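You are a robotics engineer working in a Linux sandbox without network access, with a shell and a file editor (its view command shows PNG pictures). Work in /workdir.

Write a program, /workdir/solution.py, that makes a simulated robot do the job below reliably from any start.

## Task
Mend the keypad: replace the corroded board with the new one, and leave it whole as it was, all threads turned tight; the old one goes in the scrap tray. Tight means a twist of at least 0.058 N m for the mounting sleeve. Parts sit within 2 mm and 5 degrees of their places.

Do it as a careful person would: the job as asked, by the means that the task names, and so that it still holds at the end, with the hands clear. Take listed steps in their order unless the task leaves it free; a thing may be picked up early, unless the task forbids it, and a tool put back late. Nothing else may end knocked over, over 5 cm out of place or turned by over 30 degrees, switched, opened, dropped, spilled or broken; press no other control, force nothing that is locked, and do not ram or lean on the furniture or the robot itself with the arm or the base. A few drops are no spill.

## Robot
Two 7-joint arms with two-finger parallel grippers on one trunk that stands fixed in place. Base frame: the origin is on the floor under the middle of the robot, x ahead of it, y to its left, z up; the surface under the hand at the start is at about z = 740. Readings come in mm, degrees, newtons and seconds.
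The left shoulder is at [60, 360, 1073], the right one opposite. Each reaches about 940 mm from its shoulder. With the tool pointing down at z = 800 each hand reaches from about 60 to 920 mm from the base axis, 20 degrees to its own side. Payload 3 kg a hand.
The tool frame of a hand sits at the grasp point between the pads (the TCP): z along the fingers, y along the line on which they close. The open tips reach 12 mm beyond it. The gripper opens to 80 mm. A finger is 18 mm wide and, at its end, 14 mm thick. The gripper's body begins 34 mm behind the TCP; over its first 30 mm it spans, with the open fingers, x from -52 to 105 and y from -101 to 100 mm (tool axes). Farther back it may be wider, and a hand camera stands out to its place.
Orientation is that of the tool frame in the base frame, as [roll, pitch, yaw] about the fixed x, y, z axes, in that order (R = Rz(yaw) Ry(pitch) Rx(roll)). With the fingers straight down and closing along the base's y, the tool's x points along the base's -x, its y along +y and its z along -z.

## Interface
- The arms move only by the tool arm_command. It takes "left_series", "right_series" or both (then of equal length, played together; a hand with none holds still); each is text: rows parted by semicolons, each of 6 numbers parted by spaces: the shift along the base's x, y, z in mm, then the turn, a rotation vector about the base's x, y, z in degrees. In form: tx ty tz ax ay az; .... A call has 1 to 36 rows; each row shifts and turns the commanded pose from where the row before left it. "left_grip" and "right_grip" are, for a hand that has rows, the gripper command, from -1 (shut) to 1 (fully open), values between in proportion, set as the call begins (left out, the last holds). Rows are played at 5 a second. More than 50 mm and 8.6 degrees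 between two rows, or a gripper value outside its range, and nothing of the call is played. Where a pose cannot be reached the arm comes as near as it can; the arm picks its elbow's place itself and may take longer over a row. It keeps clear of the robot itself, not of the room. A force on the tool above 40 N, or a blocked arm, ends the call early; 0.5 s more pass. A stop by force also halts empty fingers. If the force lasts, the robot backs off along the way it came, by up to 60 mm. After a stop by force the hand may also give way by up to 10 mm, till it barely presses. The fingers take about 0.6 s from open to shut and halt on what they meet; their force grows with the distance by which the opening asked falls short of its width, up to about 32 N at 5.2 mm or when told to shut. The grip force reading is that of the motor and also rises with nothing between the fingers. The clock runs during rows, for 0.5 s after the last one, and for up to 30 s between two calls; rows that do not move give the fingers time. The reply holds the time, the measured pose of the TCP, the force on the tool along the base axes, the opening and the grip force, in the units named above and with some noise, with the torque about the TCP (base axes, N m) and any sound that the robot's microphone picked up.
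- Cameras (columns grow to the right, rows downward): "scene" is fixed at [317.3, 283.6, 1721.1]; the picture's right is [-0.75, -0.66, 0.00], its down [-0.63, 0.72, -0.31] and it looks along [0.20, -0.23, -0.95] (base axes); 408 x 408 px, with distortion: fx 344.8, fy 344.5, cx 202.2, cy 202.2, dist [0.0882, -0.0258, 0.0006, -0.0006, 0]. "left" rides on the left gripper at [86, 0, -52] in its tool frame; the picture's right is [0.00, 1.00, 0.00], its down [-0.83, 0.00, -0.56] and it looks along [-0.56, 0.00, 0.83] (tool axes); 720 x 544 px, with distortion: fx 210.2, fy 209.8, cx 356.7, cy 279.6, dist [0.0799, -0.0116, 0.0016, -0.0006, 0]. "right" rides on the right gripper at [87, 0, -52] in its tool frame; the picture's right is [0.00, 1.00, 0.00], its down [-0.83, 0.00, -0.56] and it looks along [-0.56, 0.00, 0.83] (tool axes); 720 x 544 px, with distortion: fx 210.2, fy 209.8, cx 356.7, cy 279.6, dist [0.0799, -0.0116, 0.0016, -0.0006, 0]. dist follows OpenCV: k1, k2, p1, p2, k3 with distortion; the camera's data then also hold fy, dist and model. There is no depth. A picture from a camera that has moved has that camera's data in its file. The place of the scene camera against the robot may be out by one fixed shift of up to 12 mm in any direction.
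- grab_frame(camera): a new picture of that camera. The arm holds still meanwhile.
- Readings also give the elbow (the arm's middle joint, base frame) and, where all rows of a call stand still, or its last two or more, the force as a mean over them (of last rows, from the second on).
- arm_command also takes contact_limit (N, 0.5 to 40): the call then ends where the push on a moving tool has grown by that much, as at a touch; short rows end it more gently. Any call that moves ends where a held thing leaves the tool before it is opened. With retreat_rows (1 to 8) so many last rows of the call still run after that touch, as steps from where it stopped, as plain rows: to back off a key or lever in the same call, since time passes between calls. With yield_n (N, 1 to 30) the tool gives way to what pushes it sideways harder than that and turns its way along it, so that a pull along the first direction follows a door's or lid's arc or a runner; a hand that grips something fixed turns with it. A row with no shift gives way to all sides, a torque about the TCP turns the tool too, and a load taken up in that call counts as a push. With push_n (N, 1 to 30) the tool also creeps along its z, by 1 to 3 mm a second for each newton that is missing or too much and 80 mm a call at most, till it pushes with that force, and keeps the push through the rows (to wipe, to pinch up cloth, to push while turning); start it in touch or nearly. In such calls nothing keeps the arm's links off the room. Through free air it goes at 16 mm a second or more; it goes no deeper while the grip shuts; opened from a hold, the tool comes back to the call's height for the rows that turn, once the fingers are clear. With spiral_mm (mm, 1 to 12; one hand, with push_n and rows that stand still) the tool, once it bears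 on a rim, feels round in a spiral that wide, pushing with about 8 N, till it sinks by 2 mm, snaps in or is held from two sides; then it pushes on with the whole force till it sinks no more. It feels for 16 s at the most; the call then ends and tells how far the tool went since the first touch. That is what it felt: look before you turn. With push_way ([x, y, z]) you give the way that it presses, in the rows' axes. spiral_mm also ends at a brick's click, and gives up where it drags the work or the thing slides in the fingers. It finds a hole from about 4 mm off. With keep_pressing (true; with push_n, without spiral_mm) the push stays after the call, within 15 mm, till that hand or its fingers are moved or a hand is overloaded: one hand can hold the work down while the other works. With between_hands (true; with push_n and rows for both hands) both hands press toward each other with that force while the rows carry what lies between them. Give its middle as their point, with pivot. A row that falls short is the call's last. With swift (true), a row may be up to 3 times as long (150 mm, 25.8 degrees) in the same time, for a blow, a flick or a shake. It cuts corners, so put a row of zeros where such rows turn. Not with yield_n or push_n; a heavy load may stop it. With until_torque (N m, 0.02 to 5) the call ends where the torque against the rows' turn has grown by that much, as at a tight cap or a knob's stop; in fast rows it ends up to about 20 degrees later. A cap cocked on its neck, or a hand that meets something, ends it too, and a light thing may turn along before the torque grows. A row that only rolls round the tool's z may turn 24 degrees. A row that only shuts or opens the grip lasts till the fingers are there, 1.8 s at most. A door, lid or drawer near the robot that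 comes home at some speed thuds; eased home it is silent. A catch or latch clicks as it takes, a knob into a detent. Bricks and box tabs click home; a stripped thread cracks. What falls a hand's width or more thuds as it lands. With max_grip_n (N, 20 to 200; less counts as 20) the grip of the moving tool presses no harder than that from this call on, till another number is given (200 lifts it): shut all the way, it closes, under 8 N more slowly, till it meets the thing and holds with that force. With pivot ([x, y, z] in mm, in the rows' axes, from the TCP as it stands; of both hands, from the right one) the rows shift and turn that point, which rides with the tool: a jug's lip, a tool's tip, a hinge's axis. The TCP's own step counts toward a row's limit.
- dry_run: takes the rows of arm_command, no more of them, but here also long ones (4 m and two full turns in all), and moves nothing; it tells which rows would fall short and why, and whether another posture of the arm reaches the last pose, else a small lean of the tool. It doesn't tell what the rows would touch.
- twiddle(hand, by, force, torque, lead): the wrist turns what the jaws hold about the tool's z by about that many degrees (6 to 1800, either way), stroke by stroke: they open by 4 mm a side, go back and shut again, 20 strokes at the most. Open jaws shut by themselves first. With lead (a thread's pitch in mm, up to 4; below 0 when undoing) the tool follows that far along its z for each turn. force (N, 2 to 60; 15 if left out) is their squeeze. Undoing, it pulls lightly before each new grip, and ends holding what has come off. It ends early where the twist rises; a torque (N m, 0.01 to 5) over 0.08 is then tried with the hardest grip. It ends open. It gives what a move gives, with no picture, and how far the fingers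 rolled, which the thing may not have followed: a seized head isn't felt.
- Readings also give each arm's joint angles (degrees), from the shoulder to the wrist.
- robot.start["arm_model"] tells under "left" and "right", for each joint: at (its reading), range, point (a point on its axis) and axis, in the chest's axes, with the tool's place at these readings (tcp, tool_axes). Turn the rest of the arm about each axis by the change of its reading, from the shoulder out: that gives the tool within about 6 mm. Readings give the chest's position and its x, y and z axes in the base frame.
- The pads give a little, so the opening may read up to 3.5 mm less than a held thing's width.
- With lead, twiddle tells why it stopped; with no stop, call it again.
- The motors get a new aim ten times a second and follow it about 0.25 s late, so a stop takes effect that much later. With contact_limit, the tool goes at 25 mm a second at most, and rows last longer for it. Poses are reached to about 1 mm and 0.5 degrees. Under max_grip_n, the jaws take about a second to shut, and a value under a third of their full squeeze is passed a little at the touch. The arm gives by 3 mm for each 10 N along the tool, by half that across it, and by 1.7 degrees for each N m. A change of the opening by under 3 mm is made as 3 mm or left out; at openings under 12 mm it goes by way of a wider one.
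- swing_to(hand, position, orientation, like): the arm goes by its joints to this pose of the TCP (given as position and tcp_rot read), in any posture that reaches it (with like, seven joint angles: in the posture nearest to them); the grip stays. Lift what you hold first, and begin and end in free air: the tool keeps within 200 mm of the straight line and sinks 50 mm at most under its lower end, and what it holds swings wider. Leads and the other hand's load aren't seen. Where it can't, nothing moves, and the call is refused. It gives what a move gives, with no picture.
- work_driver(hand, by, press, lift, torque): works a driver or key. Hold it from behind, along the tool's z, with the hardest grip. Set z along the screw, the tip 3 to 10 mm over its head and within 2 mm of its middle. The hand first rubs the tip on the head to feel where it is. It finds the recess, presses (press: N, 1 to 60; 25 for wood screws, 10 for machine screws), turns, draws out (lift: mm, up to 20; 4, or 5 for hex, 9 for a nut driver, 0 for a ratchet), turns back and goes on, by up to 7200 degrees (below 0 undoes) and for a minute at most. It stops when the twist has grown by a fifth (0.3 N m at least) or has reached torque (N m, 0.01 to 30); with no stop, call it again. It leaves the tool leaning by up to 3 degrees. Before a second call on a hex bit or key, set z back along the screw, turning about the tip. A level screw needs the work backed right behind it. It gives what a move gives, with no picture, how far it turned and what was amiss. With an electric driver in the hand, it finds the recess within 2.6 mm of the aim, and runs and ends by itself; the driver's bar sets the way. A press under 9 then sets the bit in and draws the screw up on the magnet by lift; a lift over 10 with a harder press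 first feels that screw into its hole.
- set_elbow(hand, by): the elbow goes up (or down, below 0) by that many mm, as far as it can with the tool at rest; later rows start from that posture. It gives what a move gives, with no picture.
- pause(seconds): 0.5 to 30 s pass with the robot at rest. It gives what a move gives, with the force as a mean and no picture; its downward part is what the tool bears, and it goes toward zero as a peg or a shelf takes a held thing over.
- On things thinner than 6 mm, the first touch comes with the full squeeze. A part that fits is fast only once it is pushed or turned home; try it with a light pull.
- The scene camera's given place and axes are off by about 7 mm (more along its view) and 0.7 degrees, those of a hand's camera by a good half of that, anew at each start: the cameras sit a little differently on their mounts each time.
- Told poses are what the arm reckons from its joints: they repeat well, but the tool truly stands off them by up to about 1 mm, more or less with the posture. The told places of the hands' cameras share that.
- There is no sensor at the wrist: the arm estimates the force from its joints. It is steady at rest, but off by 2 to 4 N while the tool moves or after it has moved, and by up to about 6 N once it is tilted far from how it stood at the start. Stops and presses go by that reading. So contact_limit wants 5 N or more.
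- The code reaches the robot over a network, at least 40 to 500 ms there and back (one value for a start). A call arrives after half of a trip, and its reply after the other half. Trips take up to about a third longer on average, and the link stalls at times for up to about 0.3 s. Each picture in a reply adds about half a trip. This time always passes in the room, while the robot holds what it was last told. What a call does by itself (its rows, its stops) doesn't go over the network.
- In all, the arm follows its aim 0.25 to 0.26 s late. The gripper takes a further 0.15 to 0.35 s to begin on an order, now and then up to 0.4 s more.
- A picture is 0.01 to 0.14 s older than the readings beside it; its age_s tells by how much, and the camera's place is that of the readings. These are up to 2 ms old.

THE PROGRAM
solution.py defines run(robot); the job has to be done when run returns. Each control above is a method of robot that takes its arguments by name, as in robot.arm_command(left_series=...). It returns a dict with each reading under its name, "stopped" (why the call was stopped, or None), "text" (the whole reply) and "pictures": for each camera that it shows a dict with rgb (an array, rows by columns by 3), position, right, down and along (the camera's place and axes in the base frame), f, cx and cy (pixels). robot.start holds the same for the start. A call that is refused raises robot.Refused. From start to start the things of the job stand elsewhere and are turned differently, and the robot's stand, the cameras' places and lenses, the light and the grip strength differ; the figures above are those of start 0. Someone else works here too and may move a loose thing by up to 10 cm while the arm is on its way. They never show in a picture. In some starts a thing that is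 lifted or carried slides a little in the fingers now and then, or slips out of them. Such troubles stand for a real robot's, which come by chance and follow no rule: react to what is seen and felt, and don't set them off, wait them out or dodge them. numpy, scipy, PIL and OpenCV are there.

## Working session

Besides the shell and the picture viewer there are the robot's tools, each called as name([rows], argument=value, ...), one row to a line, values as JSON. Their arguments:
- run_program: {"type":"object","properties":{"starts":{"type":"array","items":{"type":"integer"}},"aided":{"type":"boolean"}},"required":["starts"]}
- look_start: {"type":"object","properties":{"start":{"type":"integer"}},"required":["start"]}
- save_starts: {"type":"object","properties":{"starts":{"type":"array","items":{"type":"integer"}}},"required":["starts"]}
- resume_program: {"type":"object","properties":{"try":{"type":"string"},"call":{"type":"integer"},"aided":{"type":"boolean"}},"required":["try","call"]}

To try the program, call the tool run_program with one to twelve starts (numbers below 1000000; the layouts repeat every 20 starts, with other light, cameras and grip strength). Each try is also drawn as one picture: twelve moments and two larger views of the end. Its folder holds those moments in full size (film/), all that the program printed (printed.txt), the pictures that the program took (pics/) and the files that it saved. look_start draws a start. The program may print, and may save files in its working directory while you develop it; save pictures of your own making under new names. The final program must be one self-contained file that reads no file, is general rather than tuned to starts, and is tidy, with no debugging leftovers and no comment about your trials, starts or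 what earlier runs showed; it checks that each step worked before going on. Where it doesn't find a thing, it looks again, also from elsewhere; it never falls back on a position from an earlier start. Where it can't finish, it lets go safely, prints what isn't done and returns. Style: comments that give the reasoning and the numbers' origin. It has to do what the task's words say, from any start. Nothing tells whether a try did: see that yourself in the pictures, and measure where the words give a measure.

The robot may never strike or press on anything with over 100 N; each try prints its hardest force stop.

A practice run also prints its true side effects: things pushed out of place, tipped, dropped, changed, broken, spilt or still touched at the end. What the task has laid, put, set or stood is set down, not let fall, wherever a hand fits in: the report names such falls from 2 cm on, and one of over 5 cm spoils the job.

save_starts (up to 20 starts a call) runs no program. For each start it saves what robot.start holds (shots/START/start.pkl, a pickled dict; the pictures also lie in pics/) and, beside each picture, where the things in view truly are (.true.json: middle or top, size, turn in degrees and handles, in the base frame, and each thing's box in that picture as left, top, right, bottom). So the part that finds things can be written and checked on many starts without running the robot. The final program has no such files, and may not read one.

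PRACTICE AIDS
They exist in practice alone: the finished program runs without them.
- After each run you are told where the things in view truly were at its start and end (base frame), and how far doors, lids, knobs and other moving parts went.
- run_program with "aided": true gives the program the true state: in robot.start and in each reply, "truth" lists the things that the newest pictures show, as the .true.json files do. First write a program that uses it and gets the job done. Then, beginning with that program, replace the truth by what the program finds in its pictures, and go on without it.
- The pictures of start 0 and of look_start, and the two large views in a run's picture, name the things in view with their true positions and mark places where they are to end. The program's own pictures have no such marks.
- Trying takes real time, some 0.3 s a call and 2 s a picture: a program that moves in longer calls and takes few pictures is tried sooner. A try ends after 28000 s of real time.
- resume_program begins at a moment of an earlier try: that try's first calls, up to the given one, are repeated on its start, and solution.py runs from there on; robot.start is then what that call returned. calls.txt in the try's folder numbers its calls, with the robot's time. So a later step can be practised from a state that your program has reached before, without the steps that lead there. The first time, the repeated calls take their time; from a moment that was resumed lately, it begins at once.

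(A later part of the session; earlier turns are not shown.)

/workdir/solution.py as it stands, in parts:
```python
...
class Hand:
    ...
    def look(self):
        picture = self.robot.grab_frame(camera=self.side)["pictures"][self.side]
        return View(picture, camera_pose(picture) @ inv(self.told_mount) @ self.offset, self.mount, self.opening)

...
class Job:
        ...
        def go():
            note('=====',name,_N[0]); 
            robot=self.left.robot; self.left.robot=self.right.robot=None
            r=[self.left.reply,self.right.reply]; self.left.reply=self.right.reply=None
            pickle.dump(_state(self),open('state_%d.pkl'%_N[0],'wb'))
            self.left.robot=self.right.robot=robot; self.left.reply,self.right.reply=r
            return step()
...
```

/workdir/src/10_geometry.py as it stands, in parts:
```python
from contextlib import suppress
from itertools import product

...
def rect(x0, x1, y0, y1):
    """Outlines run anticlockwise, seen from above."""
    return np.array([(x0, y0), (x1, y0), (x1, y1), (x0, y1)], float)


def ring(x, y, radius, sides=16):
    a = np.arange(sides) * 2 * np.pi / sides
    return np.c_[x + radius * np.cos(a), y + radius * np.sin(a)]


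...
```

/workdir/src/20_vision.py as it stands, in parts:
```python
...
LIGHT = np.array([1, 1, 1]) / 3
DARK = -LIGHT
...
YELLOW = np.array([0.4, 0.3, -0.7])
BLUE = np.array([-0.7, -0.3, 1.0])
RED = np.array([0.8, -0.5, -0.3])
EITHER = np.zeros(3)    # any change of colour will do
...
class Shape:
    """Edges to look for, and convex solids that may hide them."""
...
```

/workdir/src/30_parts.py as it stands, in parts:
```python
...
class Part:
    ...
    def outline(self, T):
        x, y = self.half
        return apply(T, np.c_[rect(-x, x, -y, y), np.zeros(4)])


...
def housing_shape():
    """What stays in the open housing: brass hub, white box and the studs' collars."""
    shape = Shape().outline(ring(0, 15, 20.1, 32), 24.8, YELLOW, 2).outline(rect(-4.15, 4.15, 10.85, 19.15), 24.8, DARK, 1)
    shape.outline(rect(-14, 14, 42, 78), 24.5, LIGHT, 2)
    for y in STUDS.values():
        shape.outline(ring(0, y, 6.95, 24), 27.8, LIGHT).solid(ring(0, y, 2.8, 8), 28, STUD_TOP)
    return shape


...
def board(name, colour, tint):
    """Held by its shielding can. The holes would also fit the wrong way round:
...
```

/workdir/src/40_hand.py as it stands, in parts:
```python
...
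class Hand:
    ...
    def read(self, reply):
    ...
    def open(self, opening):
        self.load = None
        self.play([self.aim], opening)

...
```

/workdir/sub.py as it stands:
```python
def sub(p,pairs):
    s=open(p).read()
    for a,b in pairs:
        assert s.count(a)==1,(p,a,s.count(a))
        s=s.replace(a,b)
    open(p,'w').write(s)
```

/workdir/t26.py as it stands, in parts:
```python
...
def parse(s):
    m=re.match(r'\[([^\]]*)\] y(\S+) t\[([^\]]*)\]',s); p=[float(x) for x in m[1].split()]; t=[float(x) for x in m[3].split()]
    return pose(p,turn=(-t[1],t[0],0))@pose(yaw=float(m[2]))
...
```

```bash
cd /workdir && sed -n 1,330p src/50_job.py
```

```text
# ---------------------------------------------------------------- the job

TRAVEL = 88.0   # an empty hand's height over the bench: its tips clear the sleeves by 16 mm
CARRY = 44.0    # a carried part's: 14 mm over a parked sleeve, and no far way to fall
TIGHT = 0.15    # N m; the task asks for 0.058, and the wrist's reading is coarse
NEAREST = 370.0     # nearer to the robot, a raised hand would fold its elbow to the stop
SPARE = 12.0    # how far a carried part keeps above the studs, in case it slides
# Postures, as joint angles. Left to itself, the arm may follow a hand that lies
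# over with its wrist underneath, where the forearm would come down on the bench.
WRIST_PLAIN, WRIST_ABOVE = [30, 10, 0, 130, 0, 50, 20], [30, 20, 0, 135, -135, 45, -20]


def hand_points(opening):
    """Points on the outside of a hand: the fingertips and, set 3 mm lower for
    safety, its body, the camera and its bracket."""
    across = opening / 2 + np.linspace(0, 14, 5)
    return np.vstack([lattice(np.linspace(-9, 9, 5), np.r_[across, -across], [-12, -4, 4]),
                      lattice(np.linspace(-31, 31, 7), np.linspace(-101, 101, 21), [31]),
                      lattice((-104, -86), (-20, 0, 20), [37]), [(52, 0, 31)]])


class Job:
    def __init__(self, robot):
        self.left, self.right = Hand(robot, "left"), Hand(robot, "right")
        self.panel, self.tray = shut_panel(), tray()
        self.sleeves = {side: sleeve(side) for side in STUDS}
        self.plate, self.retainer, self.toppled = plate(), retainer(), toppled_sleeve()
        self.new = board("new board", GREEN, (145, 30, (0.25, 1), (15, 200)))
        self.old = board("corroded board", EITHER, (36, 14, (0.22, 0.8), (30, 155)))
        self.working = None     # the hand that is over the work
        self.held = None        # the pose in that hand of the part that it holds

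    @property
    def bench(self):
        return self.panel.pose[2, 3]

    def over(self, x, y, z, yaw=0.0):
        return self.panel.pose @ pose((x, y, z), yaw)

    def other(self, hand):
        return self.left if hand is self.right else self.right

    def seated(self, part, seat):
        return np.linalg.norm((part.pose - self.panel.pose @ seat)[:3, 3]) < 6

    def clipped(self, part):
        return part is self.retainer and self.seated(part, RETAINER_SEAT)

    # ------------------------------------------------------------ getting about

    def travel(self, hand, T, opening=None):
        """Takes an empty hand up, across and down to T."""
        if self.working not in (None, hand):
            self.rest(self.working)
        self.working = hand
        high = self.bench + TRAVEL
        if apart(hand.aim, T) < 25 and angle_between(hand.aim, T) < 20:
            high = min(high, hand.aim[2, 3])
        if hand.aim[2, 3] < high - 1:   # the fingers may still be round something
            hand.move(at_height(hand.aim, high))
        if (hand.move(at_height(T, max(T[2, 3], high)), opening=opening)
                or T[2, 3] < high and hand.move(T, pace=5, contact_limit=12)):
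            raise Mishap("the hand was stopped on its way")

    def rest(self, hand):
        """Out of the other hand's way, beside the panel."""
        self.working = None
        self.travel(hand, self.over(-130, 400 * hand.sign, 150))
        self.working = None

    def flying(self, part, T):
        """T at the height at which the part is carried there."""
        studs = apply(inv(T) @ self.panel.pose, [(0, y, 0) for y in STUDS.values()])
        gap = np.linalg.norm(np.maximum(np.abs(studs[:, :2]) - part.half, 0), axis=1).min()
        return at_height(T, self.bench + max(CARRY, STUD_TOP + SPARE - 0.6 * max(gap - 12, 0)))

    def carry(self, hand, part, T):
        """Takes the held part across to T."""
        there = self.flying(part, T) @ inv(self.held)
        here = self.flying(part, levelled(hand.aim @ self.held)) @ inv(self.held)
        across = [self.flying(part, S @ self.held) @ inv(self.held) for S in hand.path(here, there, 12)]
        if hand.move(here, *across, T @ inv(self.held), pace=15):
            raise Mishap("it was stopped on its way")

    def clearance(self, T, opening, part):
        """How far a hand at T stays from all that is known but the part."""
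        points = apply(T, hand_points(opening))
        others = [(other.shape, other.pose) for other in (self.tray, self.plate, *self.sleeves.values())
                  if other is not part and other.pose is not None]
        return min(points[:, 2].min() - self.bench + 3.5,     # fingertips may graze the bench
                   *(shape.clearance(apply(inv(S), points)) for shape, S in [(FIXTURE, self.panel.pose)] + others))

    # ------------------------------------------------------------ finding things

    def survey(self):
        """Finds the panel, and calibrates each camera over its own sleeve."""
        for hand in (self.left, self.right):
            lookout = pose((420, 240 * hand.sign, BENCH + 240))
            hand.move(at_height(lookout, max(hand.place[2], BENCH + 270)), lookout, opening=80)
            for shift in (0, -40, -80):     # dark things behind the pads can mislead
                if shift:
                    hand.move(pose((shift, 0, 0)) @ lookout)
                if hand.find_pads():
                    break
        for x, y in ((420, 240), (360, 120), (480, 120), (420, 360)):
            self.left.move(pose((x, y, BENCH + 240)))
            found = search([self.left.look()], self.panel, [BENCH], np.arange(-45, 46, 3))
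            if found and found[0][1] > 0.5:
                break
        else:
            raise Trouble("the panel is not to be seen")
        self.panel.pose = found[0][0]
        self.working = self.right
        for hand in (self.left, self.right):
            self.calibrate(hand)
        for part, seat in ((self.plate, PLATE_SEAT), (self.retainer, RETAINER_SEAT), (self.old, BOARD_SEAT),
                           *((self.sleeves[side], SLEEVE_SEATS[side]) for side in STUDS)):
            part.pose = self.panel.pose @ seat

    def calibrate(self, hand):
        for x in (-60, -90, -30):
            self.travel(hand, self.over(x, STUDS[hand.side] / 2, 130))
            found = search([hand.look()], self.panel, [self.bench], yaw_of(self.panel.pose) + np.arange(-3, 4))
            if not found or found[0][1] < 0.5:
                continue
            self.panel.pose, views = found[0][0], []
            for yaw, opening in ((-120, 80), (-30, 50), (60, 26)):
                hand.move(self.over(0, STUDS[hand.side], 100, yaw * hand.sign), opening=opening)
                views.append(hand.look())
            T = hand.calibrate(views, self.panel.shape, self.panel.pose)
            if T is not None:
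                self.panel.pose = T
                return
        raise Trouble(f"the {hand.side} camera cannot be calibrated")

    def track_panel(self, view, shape, screens=()):
        """The panel has 2 mm of play in its fixture, and each arm errs in its own
        way, so it is measured afresh from wherever a hand is about to work."""
        T, share = fit([view], shape, self.panel.pose, (0.7, 0.7, 3, 30, 30, 2), (8, 6) + NEAR, screens)
        good = share > 0.5 and apart(T, self.panel.pose) < 6 and abs(T[2, 3] - self.bench) < 3
        if good:
            self.panel.pose = levelled(T)
        return good

    def recognise(self, view, part, T, screens=()):
        """The part's pose if it is within a few millimetres of T, else None."""
        fits = []
        if part.small:      # a sleeve shows its distance badly, so the level expected comes first
            screens = [*screens, (FIXTURE, self.panel.pose)]
            fits = [fit([view], part.shape, levelled(T) @ pose(yaw=yaw), LEVEL, NEAR, screens) for yaw in (0, 20, -20)]
        for reaches in (WIDE, NEAR):    # a wide reach may be drawn to a patch of glare
            if any(share > 0.75 for _, share in fits):
                break
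            S, share = fit([view], part.shape, T, part.give, reaches, screens)
            if tilt_of(S) < (8 if part.small else 2):   # within the fit's own scatter
                S, share = fit([view], part.shape, levelled(S), LEVEL, NEAR, screens)
            fits.append((S, share))
        T, share = max(fits, key=lambda item: item[1])
        return T if share > 0.55 else None

    def possible(self, part, T):
        """Whether the part can lie at T: not in the bench, the fixture or mid-air. A sleeve is not
        to be mixed up with its twin, the fixture's yellow label, or the leaflet beyond the panel."""
        local = inv(self.panel.pose) @ T
        corners, lowest, highest = part.outline(local), -5, 60
        if part.small:      # it is handled only while the panel is shut
            x, y, _ = apply(local, part.cues[0][2])
            twins = [twin.pose for twin in self.sleeves.values() if twin.pose is not None]
            if x > 120 or abs(x + 54) < 11 and abs(y) < 32 or any(apart(T, twin) < 12 for twin in twins):
                return False
            lowest, highest = ground(x, y, -4) - 4, ground(x, y, 6) + 12
        return (lowest < local[2, 3] < highest and tilt_of(T) < 60
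                and corners[:, 2].min() > -5 and FIXTURE.clearance(corners) > -3.5)

    def seek(self, part, hand, near):
        """Looks for the part from above the pose near, then from all round; each
        time in two views, since one does not tell how far off a thing is."""
        x, y, _ = apply(inv(self.panel.pose), near[:3, 3])
        other = self.other(hand)
        lookouts = [(hand, min(x, 40) - 20, y, 140), (hand, -150, y, 210),
                    (hand, -20, 280 * hand.sign, 210), (hand, -130, 0, 210), (hand, 50, y, 150),
                    (other, -130, 250 * other.sign, 210), (hand, -150, 380 * hand.sign, 210)]
        forms, part.pose, found = [part, self.toppled] if part.small else [part], None, []
        for looker, x, y, z in lookouts:
            x = max(x, NEAREST - self.panel.pose[0, 3])
            stands = [self.over(x, y + side, z) for side in (-40, 40)]
            if not all(looker.reaches(T) for T in stands):
                continue
            views = []
            for T in stands:
                self.travel(looker, T, 80)
                views.append(looker.look())
            found += [(share, T, form) for form in forms
                      for T, share in search(views, form, self.bench + np.array([0, 14, 28, 40]),
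                                             screens=[(FIXTURE, self.panel.pose)], radius=300)
                      if share > 0.6 and self.possible(form, T)]
            if any(share > 0.78 for share, _, _ in found):  # a weaker likeness may be chance
                break
        if not found:
            raise Trouble(f"the {part.name} is not to be found")
        _, T, form = max(found, key=lambda item: item[0])
        form.pose = T
        if form is self.toppled:
            self.stand_up(hand, part)

    def reserve(self, hand, part, x, y):
        """Finds the part a spot on the bare bench before the panel, near (x, y)."""
        if part.spot is not None:
            return
        taken = [other.outline(T) for other in (self.panel, *self.sleeves.values(), self.plate, self.retainer)
                 for T in (other.pose, other.spot) if other is not part and T is not None]
        places = lattice(np.arange(BENCH_EDGE + 20 + part.half[0], -60, 5), np.arange(-350, 400, 5), [0])
        spots = [self.over(*p) for p in sorted(places, key=lambda p: np.hypot(p[0] - x, p[1] - y))]
        # 10 mm to spare; a sleeve needs more, being narrower than the fingers.
        half = np.maximum(np.add(part.half, 10), (22, 30))
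        for look_y in (y, 200 * hand.sign):
            self.travel(hand, self.over(-130, look_y, 200), 80)
            room = Plan(hand.look(), self.bench).room(taken)
            part.spot = next((T for T in spots if hand.reaches(T) and room(T, half)), None)
            if part.spot is not None:
                return
        raise Trouble(f"there is no room for the {part.name}")

    # ------------------------------------------------------------ handling parts

    def choose_grasp(self, hand, part, goal):
        """A hand and a grasp that the wrist allows at both ends: the given hand if
        it can, clear of all else, upright, and turned least, away from the leaflet."""
        grasps = list(part.grasps)
        if tilt_of(part.pose) > 10:     # the pads can take a leaning part somewhat askew
            grasps += [(raised(grasp, 2.5) @ pose(turn=(0, pitch, 0)), width)
                       for grasp, width in part.grasps for pitch in (15, -15)]

        def cost(choice):
            arm, grasp, width = choice
            ends = [part.pose @ grasp] + ([] if part.small else [goal @ grasp])
            if not all(arm.reaches(T) for T in ends):
                return np.inf
            turns = sum((yaw_of(T) / 90) ** 2 + max(abs(arm.winding(T)) - 100, 0) / 50 + (tilt_of(T) / 20) ** 2
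                        for T in ends)
            tight = max(2 - self.clearance(ends[0], width + 6, part), 0)
            failures = sum(was is arm and angle_between(T, ends[0]) < 10 for was, T in part.failed)
            return 30 * (arm is not hand) + turns + 8 * min(tight, 2) + tight + 16 * failures
        arms = [hand] if self.clipped(part) else [self.left, self.right]
        best = min(((arm, *grasp) for arm in arms for grasp in grasps), key=cost)
        if cost(best) == np.inf:
            raise Trouble(f"the {part.name} is out of reach")
        return best

    def approach(self, hand, part, goal):
        """Brings a hand just over the part, which may have been moved since it was
        last seen, and returns that hand with its grasp."""
        for _ in range(4):
            hand, grasp, width = self.choose_grasp(hand, part, goal)
            try:
                self.travel(hand, part.pose @ raised(grasp, 28), width + 6)
            except Mishap:
                part.failed.append((hand, part.pose @ grasp))
                raise Lost("the hand cannot get to where it was seen") from None
            T = self.recognise(hand.look(), part, part.pose)
            if T is None:
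                raise Lost("it is not where it was")
            near = apart(T, part.pose) < 5 and angle_between(T, part.pose) < (16 if part.small else 8)
            part.pose = T
            if near:
                return hand, grasp, width
        raise Mishap("it does not lie still")

    def grip(self, hand, part, grasp, width):
        hand.settle(part.pose @ raised(grasp, 13))
        up = part.pose[:3, 2]
        if hand.feel(-13 * up, 7):
            if (hand.place - (part.pose @ grasp)[:3, 3]) @ up > 2.5:
                part.failed.append((hand, hand.pose))
                raise Mishap("the fingers met something")
            hand.move(pose(0.7 * up) @ hand.aim, free=False)
        hand.shut()
        if abs(hand.opening - width) > 2.2:
            part.failed.append((hand, hand.pose))
            raise Mishap("the fingers did not close on its handle")
        hand.load, part.failed = width, []
        # Closing centres the handle between the pads and squares it to them.
        off = (inv(hand.pose) @ part.pose @ grasp)[:3, 3]
        self.held = pose((off[0], 0, off[2])) @ inv(grasp)

    def check_hold(self, hand, part):
        """Looks where the part is in the hand now. It may have slid down or tipped
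        between the pads, and a sleeve may be held by its corners."""
        view, fits = hand.look(), []
        for pitch, drop, yaw in product((0, 10, -10, 22, -22), (0, 5, 10), (0, 30, 15, -15)[:4 if part.period == 60 else 1]):
            guess = raised(pose(turn=(0, pitch, 0)) @ self.held, -drop) @ pose(yaw=yaw)

            def terms(x):
                return [(view, part.shape, view.hand @ moved(x) @ guess)]
            x = adjust(terms, (0.5, 1.5, 0.5, 1.5, 0.4, 1.0), WIDE)
            # So near the camera, edges are blurred and glare hides some of them.
            match = Match(*terms(x)[0], 3)
            share = (match.hits() + match.hits(1.8)) / 2 / max(25, match.count)
            fits.append((share + 0.05 * (not fits), moved(x) @ guess))
            if share > 0.75:
                break
        share, held = max(fits, key=lambda item: item[0])
        if share < 0.5:
            raise Mishap("it has shifted in the fingers")
        self.held = held
        return view

    def fetch(self, hand, part, goal):
        """Picks the part up, straight to the height at which it is carried."""
        hand, grasp, width = self.approach(hand, part, goal)
        if self.clipped(part):
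            self.unclip(grasp, width)
        else:
            self.grip(hand, part, grasp, width)
            if any(self.seated(part, seat) for seat in SLEEVE_SEATS.values()):
                self.unscrew(hand, part)
        start = hand.aim
        rise = max(self.flying(part, start @ self.held)[2, 3] - (start @ self.held)[2, 3], 5)
        if hand.feel((0, 0, min(rise, 18)), 15):
            self.put_back(hand, start, "it sticks")
        hand.move(raised(start, rise), pace=15)
        self.check_hold(hand, part)
        return hand

    def put_back(self, hand, T, why):
        """Gives up a part that does not come away, leaving it where it was."""
        hand.move(T, pace=2, free=False)
        self.let_go(hand)
```

```bash
cd /workdir && sed -n 331,620p src/50_job.py; ls src; cat sub.py mk.sh
```

```text
        raise Mishap(why)

    def aimed(self, part, goal):
        """The goal; for a sleeve, turned so that the hand ends at yaw 0."""
        return pose(goal[:3, 3], yaw_of(self.held)) if part.period == 60 else goal

    def set_down(self, hand, part, goal):
        goal = self.aimed(part, goal)
        self.carry(hand, part, raised(goal, 16))
        self.check_hold(hand, part)
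        hand.move(raised(goal, 7) @ inv(self.held))
        if not hand.feel((0, 0, -14)):
            raise Mishap("it finds nothing to stand on")
        part.pose = pose((*(hand.pose @ self.held)[:2, 3], goal[2, 3]), yaw_of(goal))
        self.let_go(hand)
        self.confirm(hand, part, 8)

    def let_go(self, hand):
        """Opens no wider than the housing has room for, and draws the fingers out."""
        if hand.squeeze > 5:
            hand.open(hand.opening + 7)
        hand.move(raised(hand.aim, 28), pace=15)

    def insert(self, hand, part, seat, top, landmarks):
        """Lowers the part to its seat over pins or studs whose tips are at the height top."""
        lead = top - seat[2, 3]
        self.carry(hand, part, raised(self.aimed(part, self.panel.pose @ seat), lead + SPARE))
        for _ in range(4):
            view = self.check_hold(hand, part)
            if landmarks is not None:
                self.track_panel(view, landmarks, [(part.shape, view.hand @ self.held)])
            goal = self.aimed(part, self.panel.pose @ seat) @ inv(self.held)
            hand.settle(raised(goal, lead + 3))
            hand.feel((0, 0, -lead - 7))
            if hand.place[2] - goal[2, 3] > 3:
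                hand.play([hand.aim] * 5, push_n=6, spiral_mm=3, push_way=[0, 0, -1])
            if hand.place[2] - goal[2, 3] < 3:
                part.pose = self.aimed(part, self.panel.pose @ seat)
                return
            hand.move(at_height(hand.aim, goal[2, 3] + lead + SPARE), pace=8)
        raise Mishap("it does not go on")

    def confirm(self, hand, part, within):
        """Looks whether the part lies where it was left."""
        goal = part.pose
        part.pose = T = self.recognise(hand.look(), part, goal)
        slack = 2 if part.small else 0      # a sleeve that is upside down slides a little lower
        if T is None or apart(T, goal) > within + slack or abs(T[2, 3] - goal[2, 3]) > 3 + slack or tilt_of(T) > 3:
            raise Mishap("it does not lie where it should")

    def lay_down(self, hand, part):
        """A sleeve's ends look alike, but only one is threaded. It is let go on the
        bench beyond its tipping point (28 degrees), with its foot toward the robot:
        that is the end which stand_up takes and turns uppermost."""
        spot = self.plate.spot @ pose((-35, 85 * hand.sign, 0))     # free again by now
        hand = self.fetch(hand, part, spot)
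        self.carry(hand, part, raised(self.aimed(part, spot), 25))
        hand.move(hand.aim @ pose(turn=(0, 40, 0)))
        hand.feel((0, 0, -36))
        hand.open(30)

    def stand_up(self, hand, part):
        """Takes the toppled sleeve by one end and stands it on the back plate, within
        10 degrees of upright. Only there, with its body beyond the plate's edge and its
        camera on top, can the hand lie over so far."""
        hand, grasp, width = self.approach(hand, self.toppled, None)
        self.grip(hand, self.toppled, grasp, width)
        foot = self.over(-14, 65 if hand is self.left else -60, SLEEVE_SEAT)
        T = foot @ pose(yaw=180) @ pose(turn=(0, 70, 0)) @ pose((-21, 0, 3))
        high = pose((-80, 0, 115)) @ T      # a swing may sink by 50 mm
        hand.move(raised(hand.aim, 10), at_height(hand.aim, self.bench + 75), pose(high[:3, 3]), pace=15)
        hand.swing(high, WRIST_ABOVE)
        try:
            if hand.move(raised(T, 45), raised(T, 10), pace=15) or not hand.feel((0, 0, -20)):
                raise Mishap("it finds nothing to stand on")
            hand.open(hand.opening + 12)
        finally:
            with suppress(Lost):
                hand.move(raised(T, 45), high, pace=15)
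            hand.swing(pose(high[:3, 3]), WRIST_PLAIN)
        self.seek(part, hand, foot)

    def put_aside(self, hand, part):
        """Empties the hand after a mishap; what it holds is set down at its spot."""
        if hand.load:
            part.pose = None
            with suppress(Mishap):
                self.carry(hand, part, raised(self.aimed(part, part.spot), 25))
        if hand.load:
            with suppress(Lost):
                hand.feel((0, 0, self.bench + 8 - hand.place[2]))
        self.let_go(hand)

    def park(self, hand, part, x, y):
        """Lays a part on the bench, unless it has come to lie at its spot already."""
        self.reserve(hand, part, x, y)
        if np.linalg.norm((part.pose - part.spot)[:3, 3]) > 10 or tilt_of(part.pose) > 3:
            self.set_down(self.fetch(hand, part, part.spot), part, part.spot)

    def mount(self, hand, part, seat, top, landmarks):
        hand = self.fetch(hand, part, self.panel.pose @ seat)
        hand.sounds = ""
        self.insert(hand, part, seat, top, landmarks)
        if part is self.retainer:
            self.clip(hand)
        self.let_go(hand)
        self.confirm(hand, part, 2.5)

    # ------------------------------------------------------------ the retainer's push fit

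    def unclip(self, grasp, width):
        """The retainer holds on harder than the housing weighs, so the left hand
        presses on both rims while the right one pulls. It stands as near as the
        hands' brackets allow, leaning away, and presses a little toward the
        fixture's end, whose friction helps."""
        left, right = self.left, self.right
        lean = pose(turn=(-20, 0, 0)) @ pose(yaw=-90)
        try:
            left.move(self.over(0, 160, 110) @ lean, self.over(0, 48, 58) @ lean, opening=56, pace=25)
            if not left.feel((0, 0, -22)):
                raise Mishap("the housing's rim is not where it should be")
            way = self.panel.pose[:3, :3] @ (0, -0.42, -0.91)
            left.play([left.aim] * 8, push_n=30, push_way=way.round(3).tolist(), keep_pressing=True)
            seen = self.recognise(right.look(), self.retainer, self.retainer.pose)
            self.retainer.pose = self.retainer.pose if seen is None else seen
            self.grip(right, self.retainer, grasp, width)
            start, low = right.aim, right.place[2]
            for _ in range(14):
                if right.move(raised(right.aim, 1.5), free=False) or right.place[2] > low + 3:
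                    break
            # The arm lags its aim by 1 mm for each 2 N: a loose retainer follows
            # closely, the whole housing only under some 20 N.
            if right.place[2] < low + 3 or (right.aim[2, 3] - start[2, 3]) - (right.place[2] - low) > 4:
                self.put_back(right, start, "it does not come off")
        finally:
            left.move(left.pose @ pose((0, 0, 25)), self.over(0, 160, 110) @ lean,
                      self.over(-130, 400, 150), pace=25)

    def clip(self, hand):
        """Presses the retainer home in steps of about 2 N, until it snaps in. Its
        tab is near one end, so the hand also tips a little toward the other."""
        tip = pose(turn=0.3 * self.panel.pose[:3, 0])[:3, :3]
        for _ in range(20):
            if "snap" in hand.sounds or np.linalg.norm(hand.force) > 35:    # the robot stops at 40 N
                break
            T = raised(hand.aim, -1.0)
            T[:3, :3] = tip @ T[:3, :3]
            hand.move(T, free=False)
        hand.move(hand.pose, free=False)
        if "snap" not in hand.sounds:
            self.let_go(hand)
            raise Mishap("it does not snap home")

    # ------------------------------------------------------------ threads

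    def unscrew(self, hand, part):
        """Ends with the sleeve in the hand, off its thread."""
        hand.load = None
        for _ in range(4):
            if "come off" in hand.twiddle(-1800, force=60)[1]:
                break
        else:
            raise Mishap("it does not come off its thread")
        hand.shut()
        hand.load, self.held = 14, inv(part.grasps[2][0])
        # The panel is so light that a sleeve which still held would lift it unfelt.
        start = hand.aim
        hand.move(raised(start, 2), free=False)
        view = hand.look()
        screens = [(part.shape, view.hand @ self.held)]
        T, share = max((fit([view], CLOSED, raised(self.panel.pose, z), LOOSE, WIDE, screens) for z in (0, 6)),
                       key=lambda item: item[1])
        foot = apply(inv(self.panel.pose), part.pose[:3, 3])
        if share > 0.5 and apply(T, foot)[2] > part.pose[2, 3] + 3.5:
            self.put_back(hand, raised(start, -4), "the panel comes along")

    def screw(self, hand):
        part, seat = self.sleeves[hand.side], SLEEVE_SEATS[hand.side]
        self.mount(hand, part, raised(seat, THREAD), STUD_TOP, CLOSED)
        hand, grasp, width = self.approach(hand, part, part.pose)
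        self.grip(hand, part, grasp, width)
        hand.load, turns, tight = None, 0, False
        for _ in range(6):
            by, why = hand.twiddle(1800, force=20, torque=TIGHT)
            turns += by / 360
            # Tight is what meets the torque again at once in a fresh grip.
            tight = "torque" in why and by < 15
            if tight or turns > THREAD / PITCH + 1.5 and not why:
                break
        self.let_go(hand)
        part.pose = pose((*part.pose[:2, 3], self.bench + SLEEVE_SEAT), yaw_of(hand.aim))
        if not tight and not why:
            self.lay_down(hand, part)
            raise Lost("it spins without taking the thread, so it goes on by its other end")
        if not tight or turns < THREAD / PITCH - 1.5:
            raise Mishap("it jams before it is home")
        self.confirm(hand, part, 4)

    # ------------------------------------------------------------ the steps

    def look_at_housing(self, hand, y):
        for x, z in ((0, 66), (-20, 100), (20, 130)):
            self.travel(hand, self.over(x, y, z), 60)
            if self.track_panel(hand.look(), housing_shape()):
                return
        raise Trouble("the housing does not lie in its fixture")

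    def remove_retainer(self):
        self.look_at_housing(self.right, -70)
        self.park(self.right, self.retainer, -185, 0)

    def scrap_old_board(self):
        old, tray = self.old, self.tray
        old.spot = self.new.spot = self.plate.pose @ pose((0, -80, 1.5))    # on the plate's flat end
        self.seek(tray, self.left, self.over(0, 290, 0))
        goal = pose((*tray.pose[:2, 3], self.bench + TRAY_FLOOR), wrap(yaw_of(tray.pose), 180))
        hand = self.fetch(self.left, old, goal)
        self.carry(hand, old, self.flying(old, goal))
        view = self.check_hold(hand, old)
        if self.recognise(view, tray, tray.pose, [(old.shape, view.hand @ self.held)]) is None:
            raise Mishap("the scrap tray is no longer there")
        self.set_down(hand, old, goal)

    def fit_new_board(self):
        self.look_at_housing(self.right, -70)
        if self.new.pose is None:
            self.seek(self.new, self.right, self.over(-70, -250, 0))
        self.mount(self.right, self.new, BOARD_SEAT, PIN_TOP, housing_shape())

    def fit_retainer(self):
        self.mount(self.right, self.retainer, RETAINER_SEAT, PIN_TOP + 3, housing_shape())

    def fit_plate(self):
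        self.look_at_housing(self.left, 15)
        self.mount(self.left, self.plate, PLATE_SEAT, STUD_TOP, None)

    def steps(self):
        """Each step's name, the part that it handles, and what does it."""
        left, right, sleeves = self.left, self.right, self.sleeves
        return [("find the panel", self.panel, self.survey),
                ("take off the right sleeve", sleeves["right"], lambda: self.park(right, sleeves["right"], -185, 90)),
                ("take off the left sleeve", sleeves["left"], lambda: self.park(left, sleeves["left"], -185, 160)),
                ("take off the back plate", self.plate, lambda: self.park(left, self.plate, -105, 75)),
                ("take out the retainer", self.retainer, self.remove_retainer),
                ("put the corroded board in the scrap tray", self.old, self.scrap_old_board),
                ("put in the new board", self.new, self.fit_new_board),
                ("put back the retainer", self.retainer, self.fit_retainer),
                ("put back the back plate", self.plate, self.fit_plate),
                ("screw the left sleeve tight", sleeves["left"], lambda: self.screw(left)),
                ("screw the right sleeve tight", sleeves["right"], lambda: self.screw(right))]

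    def attempt(self, part, step):
        """Runs the step, and begins it afresh after a mishap."""
        for again in range(8):
            try:
                if again and self.working:
                    self.put_aside(self.working, part)
                    if part.pose is None:
                        self.seek(part, self.working, self.working.pose)
                return step()
            except (Mishap, self.left.robot.Refused) as mishap:
                print(f"{part.name}: {mishap}")
                if isinstance(mishap, Lost):
                    part.pose = None
        raise Trouble(f"the {part.name} keeps going wrong")


def run(robot):
    job = Job(robot)
    steps = job.steps()
    for done, (_, part, step) in enumerate(steps):
        try:
            job.attempt(part, step)
        except Exception as trouble:    # whatever it is, the hand must not be left holding
            print(f"Stopped: {trouble}. Not done: " + "; ".join(name for name, _, _ in steps[done:]))
            if job.working:
                with suppress(Trouble, robot.Refused):
                    job.put_aside(job.working, part)
            break
    else:
        print("The keypad is mended.")
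    if job.working:
        with suppress(Trouble, robot.Refused):
            job.rest(job.working)
10_geometry.py
20_vision.py
30_parts.py
40_hand.py
50_job.py
def sub(p,pairs):
    s=open(p).read()
    for a,b in pairs:
        assert s.count(a)==1,(p,a,s.count(a))
        s=s.replace(a,b)
    open(p,'w').write(s)
#!/bin/sh
cd /workdir; cat src/*.py "$@" dev/log.py > solution.py; python -m pyflakes solution.py 2>/dev/null | head; python -c "import ast;ast.parse(open('solution.py').read())"
```

```bash
cd /workdir && cat src/*.py > /tmp/clean.py && python -m pyflakes /tmp/clean.py; awk 'length>120{print FILENAME": "FNR": "length}' src/*.py; python - <<'E'
import re,ast
s=open('/tmp/clean.py').read()
t=ast.parse(s)
names=set()
for n in ast.walk(t):
    if isinstance(n,(ast.FunctionDef,ast.ClassDef)): names.add(n.name)
for n in t.body:
    if isinstance(n,ast.Assign):
        for x in ast.walk(n.targets[0]):
            if isinstance(x,ast.Name): names.add(x.id)
for n in sorted(names):
    c=len(re.findall(r'\b'+n+r'\b',s))
    if c<2: print(n,c)
E
grep -n -i -E "trial|start [0-9]|earlier run|debug|TODO|try [0-9]" /tmp/clean.py; ls runs | tail -5; cat runs/034_start42/printed.txt | head -30
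```

```text
src/30_parts.py: 63: 123
src/50_job.py: 292: 125
BLUE 1
034_start54
034_start55
034_start56
034_start58
034_start59
right sleeve: it slipped out of the fingers
left sleeve: it slipped out of the fingers
left sleeve: the fingers met something
left sleeve: it spins without taking the thread, so it goes on by its other end
The keypad is mended.
python3.13: No module named pyflakes
```

```bash
cd /workdir && python - <<'E'
from sub import sub
sub('src/10_geometry.py',[('from contextlib import suppress\n','''"""Mends the keypad: its corroded board is replaced by the new one.

The panel lies face down in a fixture. Two threaded sleeves hold its back plate
on; under the plate a push-fit retainer holds the board on two pins. So the
sleeves, the plate and the retainer are taken off and laid on the bench, the old
board goes into the scrap tray, and all goes back in reverse with the new board.

The fits are finer than the cameras' given places. So each hand's camera is first
calibrated over the panel, and every part is placed by laying its known edges on
a picture: before it is gripped, once it is held, and after it is let go. A step
that fails its check is begun afresh, from a search for its part if that is gone.
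"""
from contextlib import suppress
''')])
sub('src/20_vision.py',[('BLUE = np.array([-0.7, -0.3, 1.0])\n','')])
sub('src/30_parts.py',[('''    shape = Shape().outline(ring(0, 15, 20.1, 32), 24.8, YELLOW, 2).outline(rect(-4.15, 4.15, 10.85, 19.15), 24.8, DARK, 1)
    shape.outline(rect(-14, 14, 42, 78), 24.5, LIGHT, 2)
''','''    shape = Shape().outline(ring(0, 15, 20.1, 32), 24.8, YELLOW, 2)
    shape.outline(rect(-4.15, 4.15, 10.85, 19.15), 24.8, DARK, 1)                       # the hub's square hole
    shape.outline(rect(-14, 14, 42, 78), 24.5, LIGHT, 2)
''')])
sub('src/50_job.py',[('''TRAVEL = 88.0   # an empty hand's height over the bench: its tips clear the sleeves by 16 mm
CARRY = 44.0    # a carried part's: 14 mm over a parked sleeve, and no far way to fall
TIGHT = 0.15    # N m; the task asks for 0.058, and the wrist's reading is coarse
NEAREST = 370.0     # nearer to the robot, a raised hand would fold its elbow to the stop
SPARE = 12.0    # how far a carried part keeps above the studs, in case it slides
''','''TRAVEL = 88.0       # an empty hand's height over the bench: its tips clear the sleeves by 16 mm
CARRY = 44.0        # a carried part's: 14 mm over a parked sleeve, and no far way to fall
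SPARE = 12.0        # how far a carried part keeps above the studs, in case it slides
NEAREST = 370.0     # nearer to the robot, a raised hand would fold its elbow to the stop
TIGHT = 0.15        # N m; the task asks for 0.058, and the wrist's reading is coarse
'''),
('''        view, fits = hand.look(), []
        for pitch, drop, yaw in product((0, 10, -10, 22, -22), (0, 5, 10), (0, 30, 15, -15)[:4 if part.period == 60 else 1]):
''','''        view, fits = hand.look(), []
        yaws = (0, 30, 15, -15) if part.period == 60 else (0,)
        for pitch, drop, yaw in product((0, 10, -10, 22, -22), (0, 5, 10), yaws):
''')])
E
cat src/*.py > solution.py && python - <<'E'
import ast,symtable,builtins
s=open('/workdir/solution.py').read()
t=ast.parse(s)
for f in ast.walk(t):
    if isinstance(f,ast.FunctionDef):
        st={n.id for n in ast.walk(f) if isinstance(n,ast.Name) and isinstance(n.ctx,ast.Store)}|{a.arg for a in f.args.args}
        ld={n.id for n in ast.walk(f) if isinstance(n,ast.Name) and isinstance(n.ctx,ast.Load)}
        u=st-ld-{'_','self'}
        if u: print(f.name,u)
top=symtable.symtable(s,'s','exec')
g={x.get_name() for x in top.get_symbols() if x.is_assigned() or x.is_imported() or x.is_namespace()}
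def walk(tb):
    for x in tb.get_symbols():
        if x.is_global() and x.get_name() not in g and not hasattr(builtins,x.get_name()): print('undefined',tb.get_name(),x.get_name())
    for c in tb.get_children(): walk(c)
walk(top)
print(max(map(len,s.splitlines())),len(s.splitlines()))
E
grep -n "open(\|pickle\|truth\|print" solution.py; cp solution.py old/solution_clean_035.py
```

```text
119 1427
742:    def open(self, opening):
1164:            hand.open(hand.opening + 7)
1203:        hand.open(30)
1219:            hand.open(hand.opening + 12)
1405:                print(f"{part.name}: {mishap}")
1418:            print(f"Stopped: {trouble}. Not done: " + "; ".join(name for name, _, _ in steps[done:]))
1424:        print("The keypad is mended.")
```

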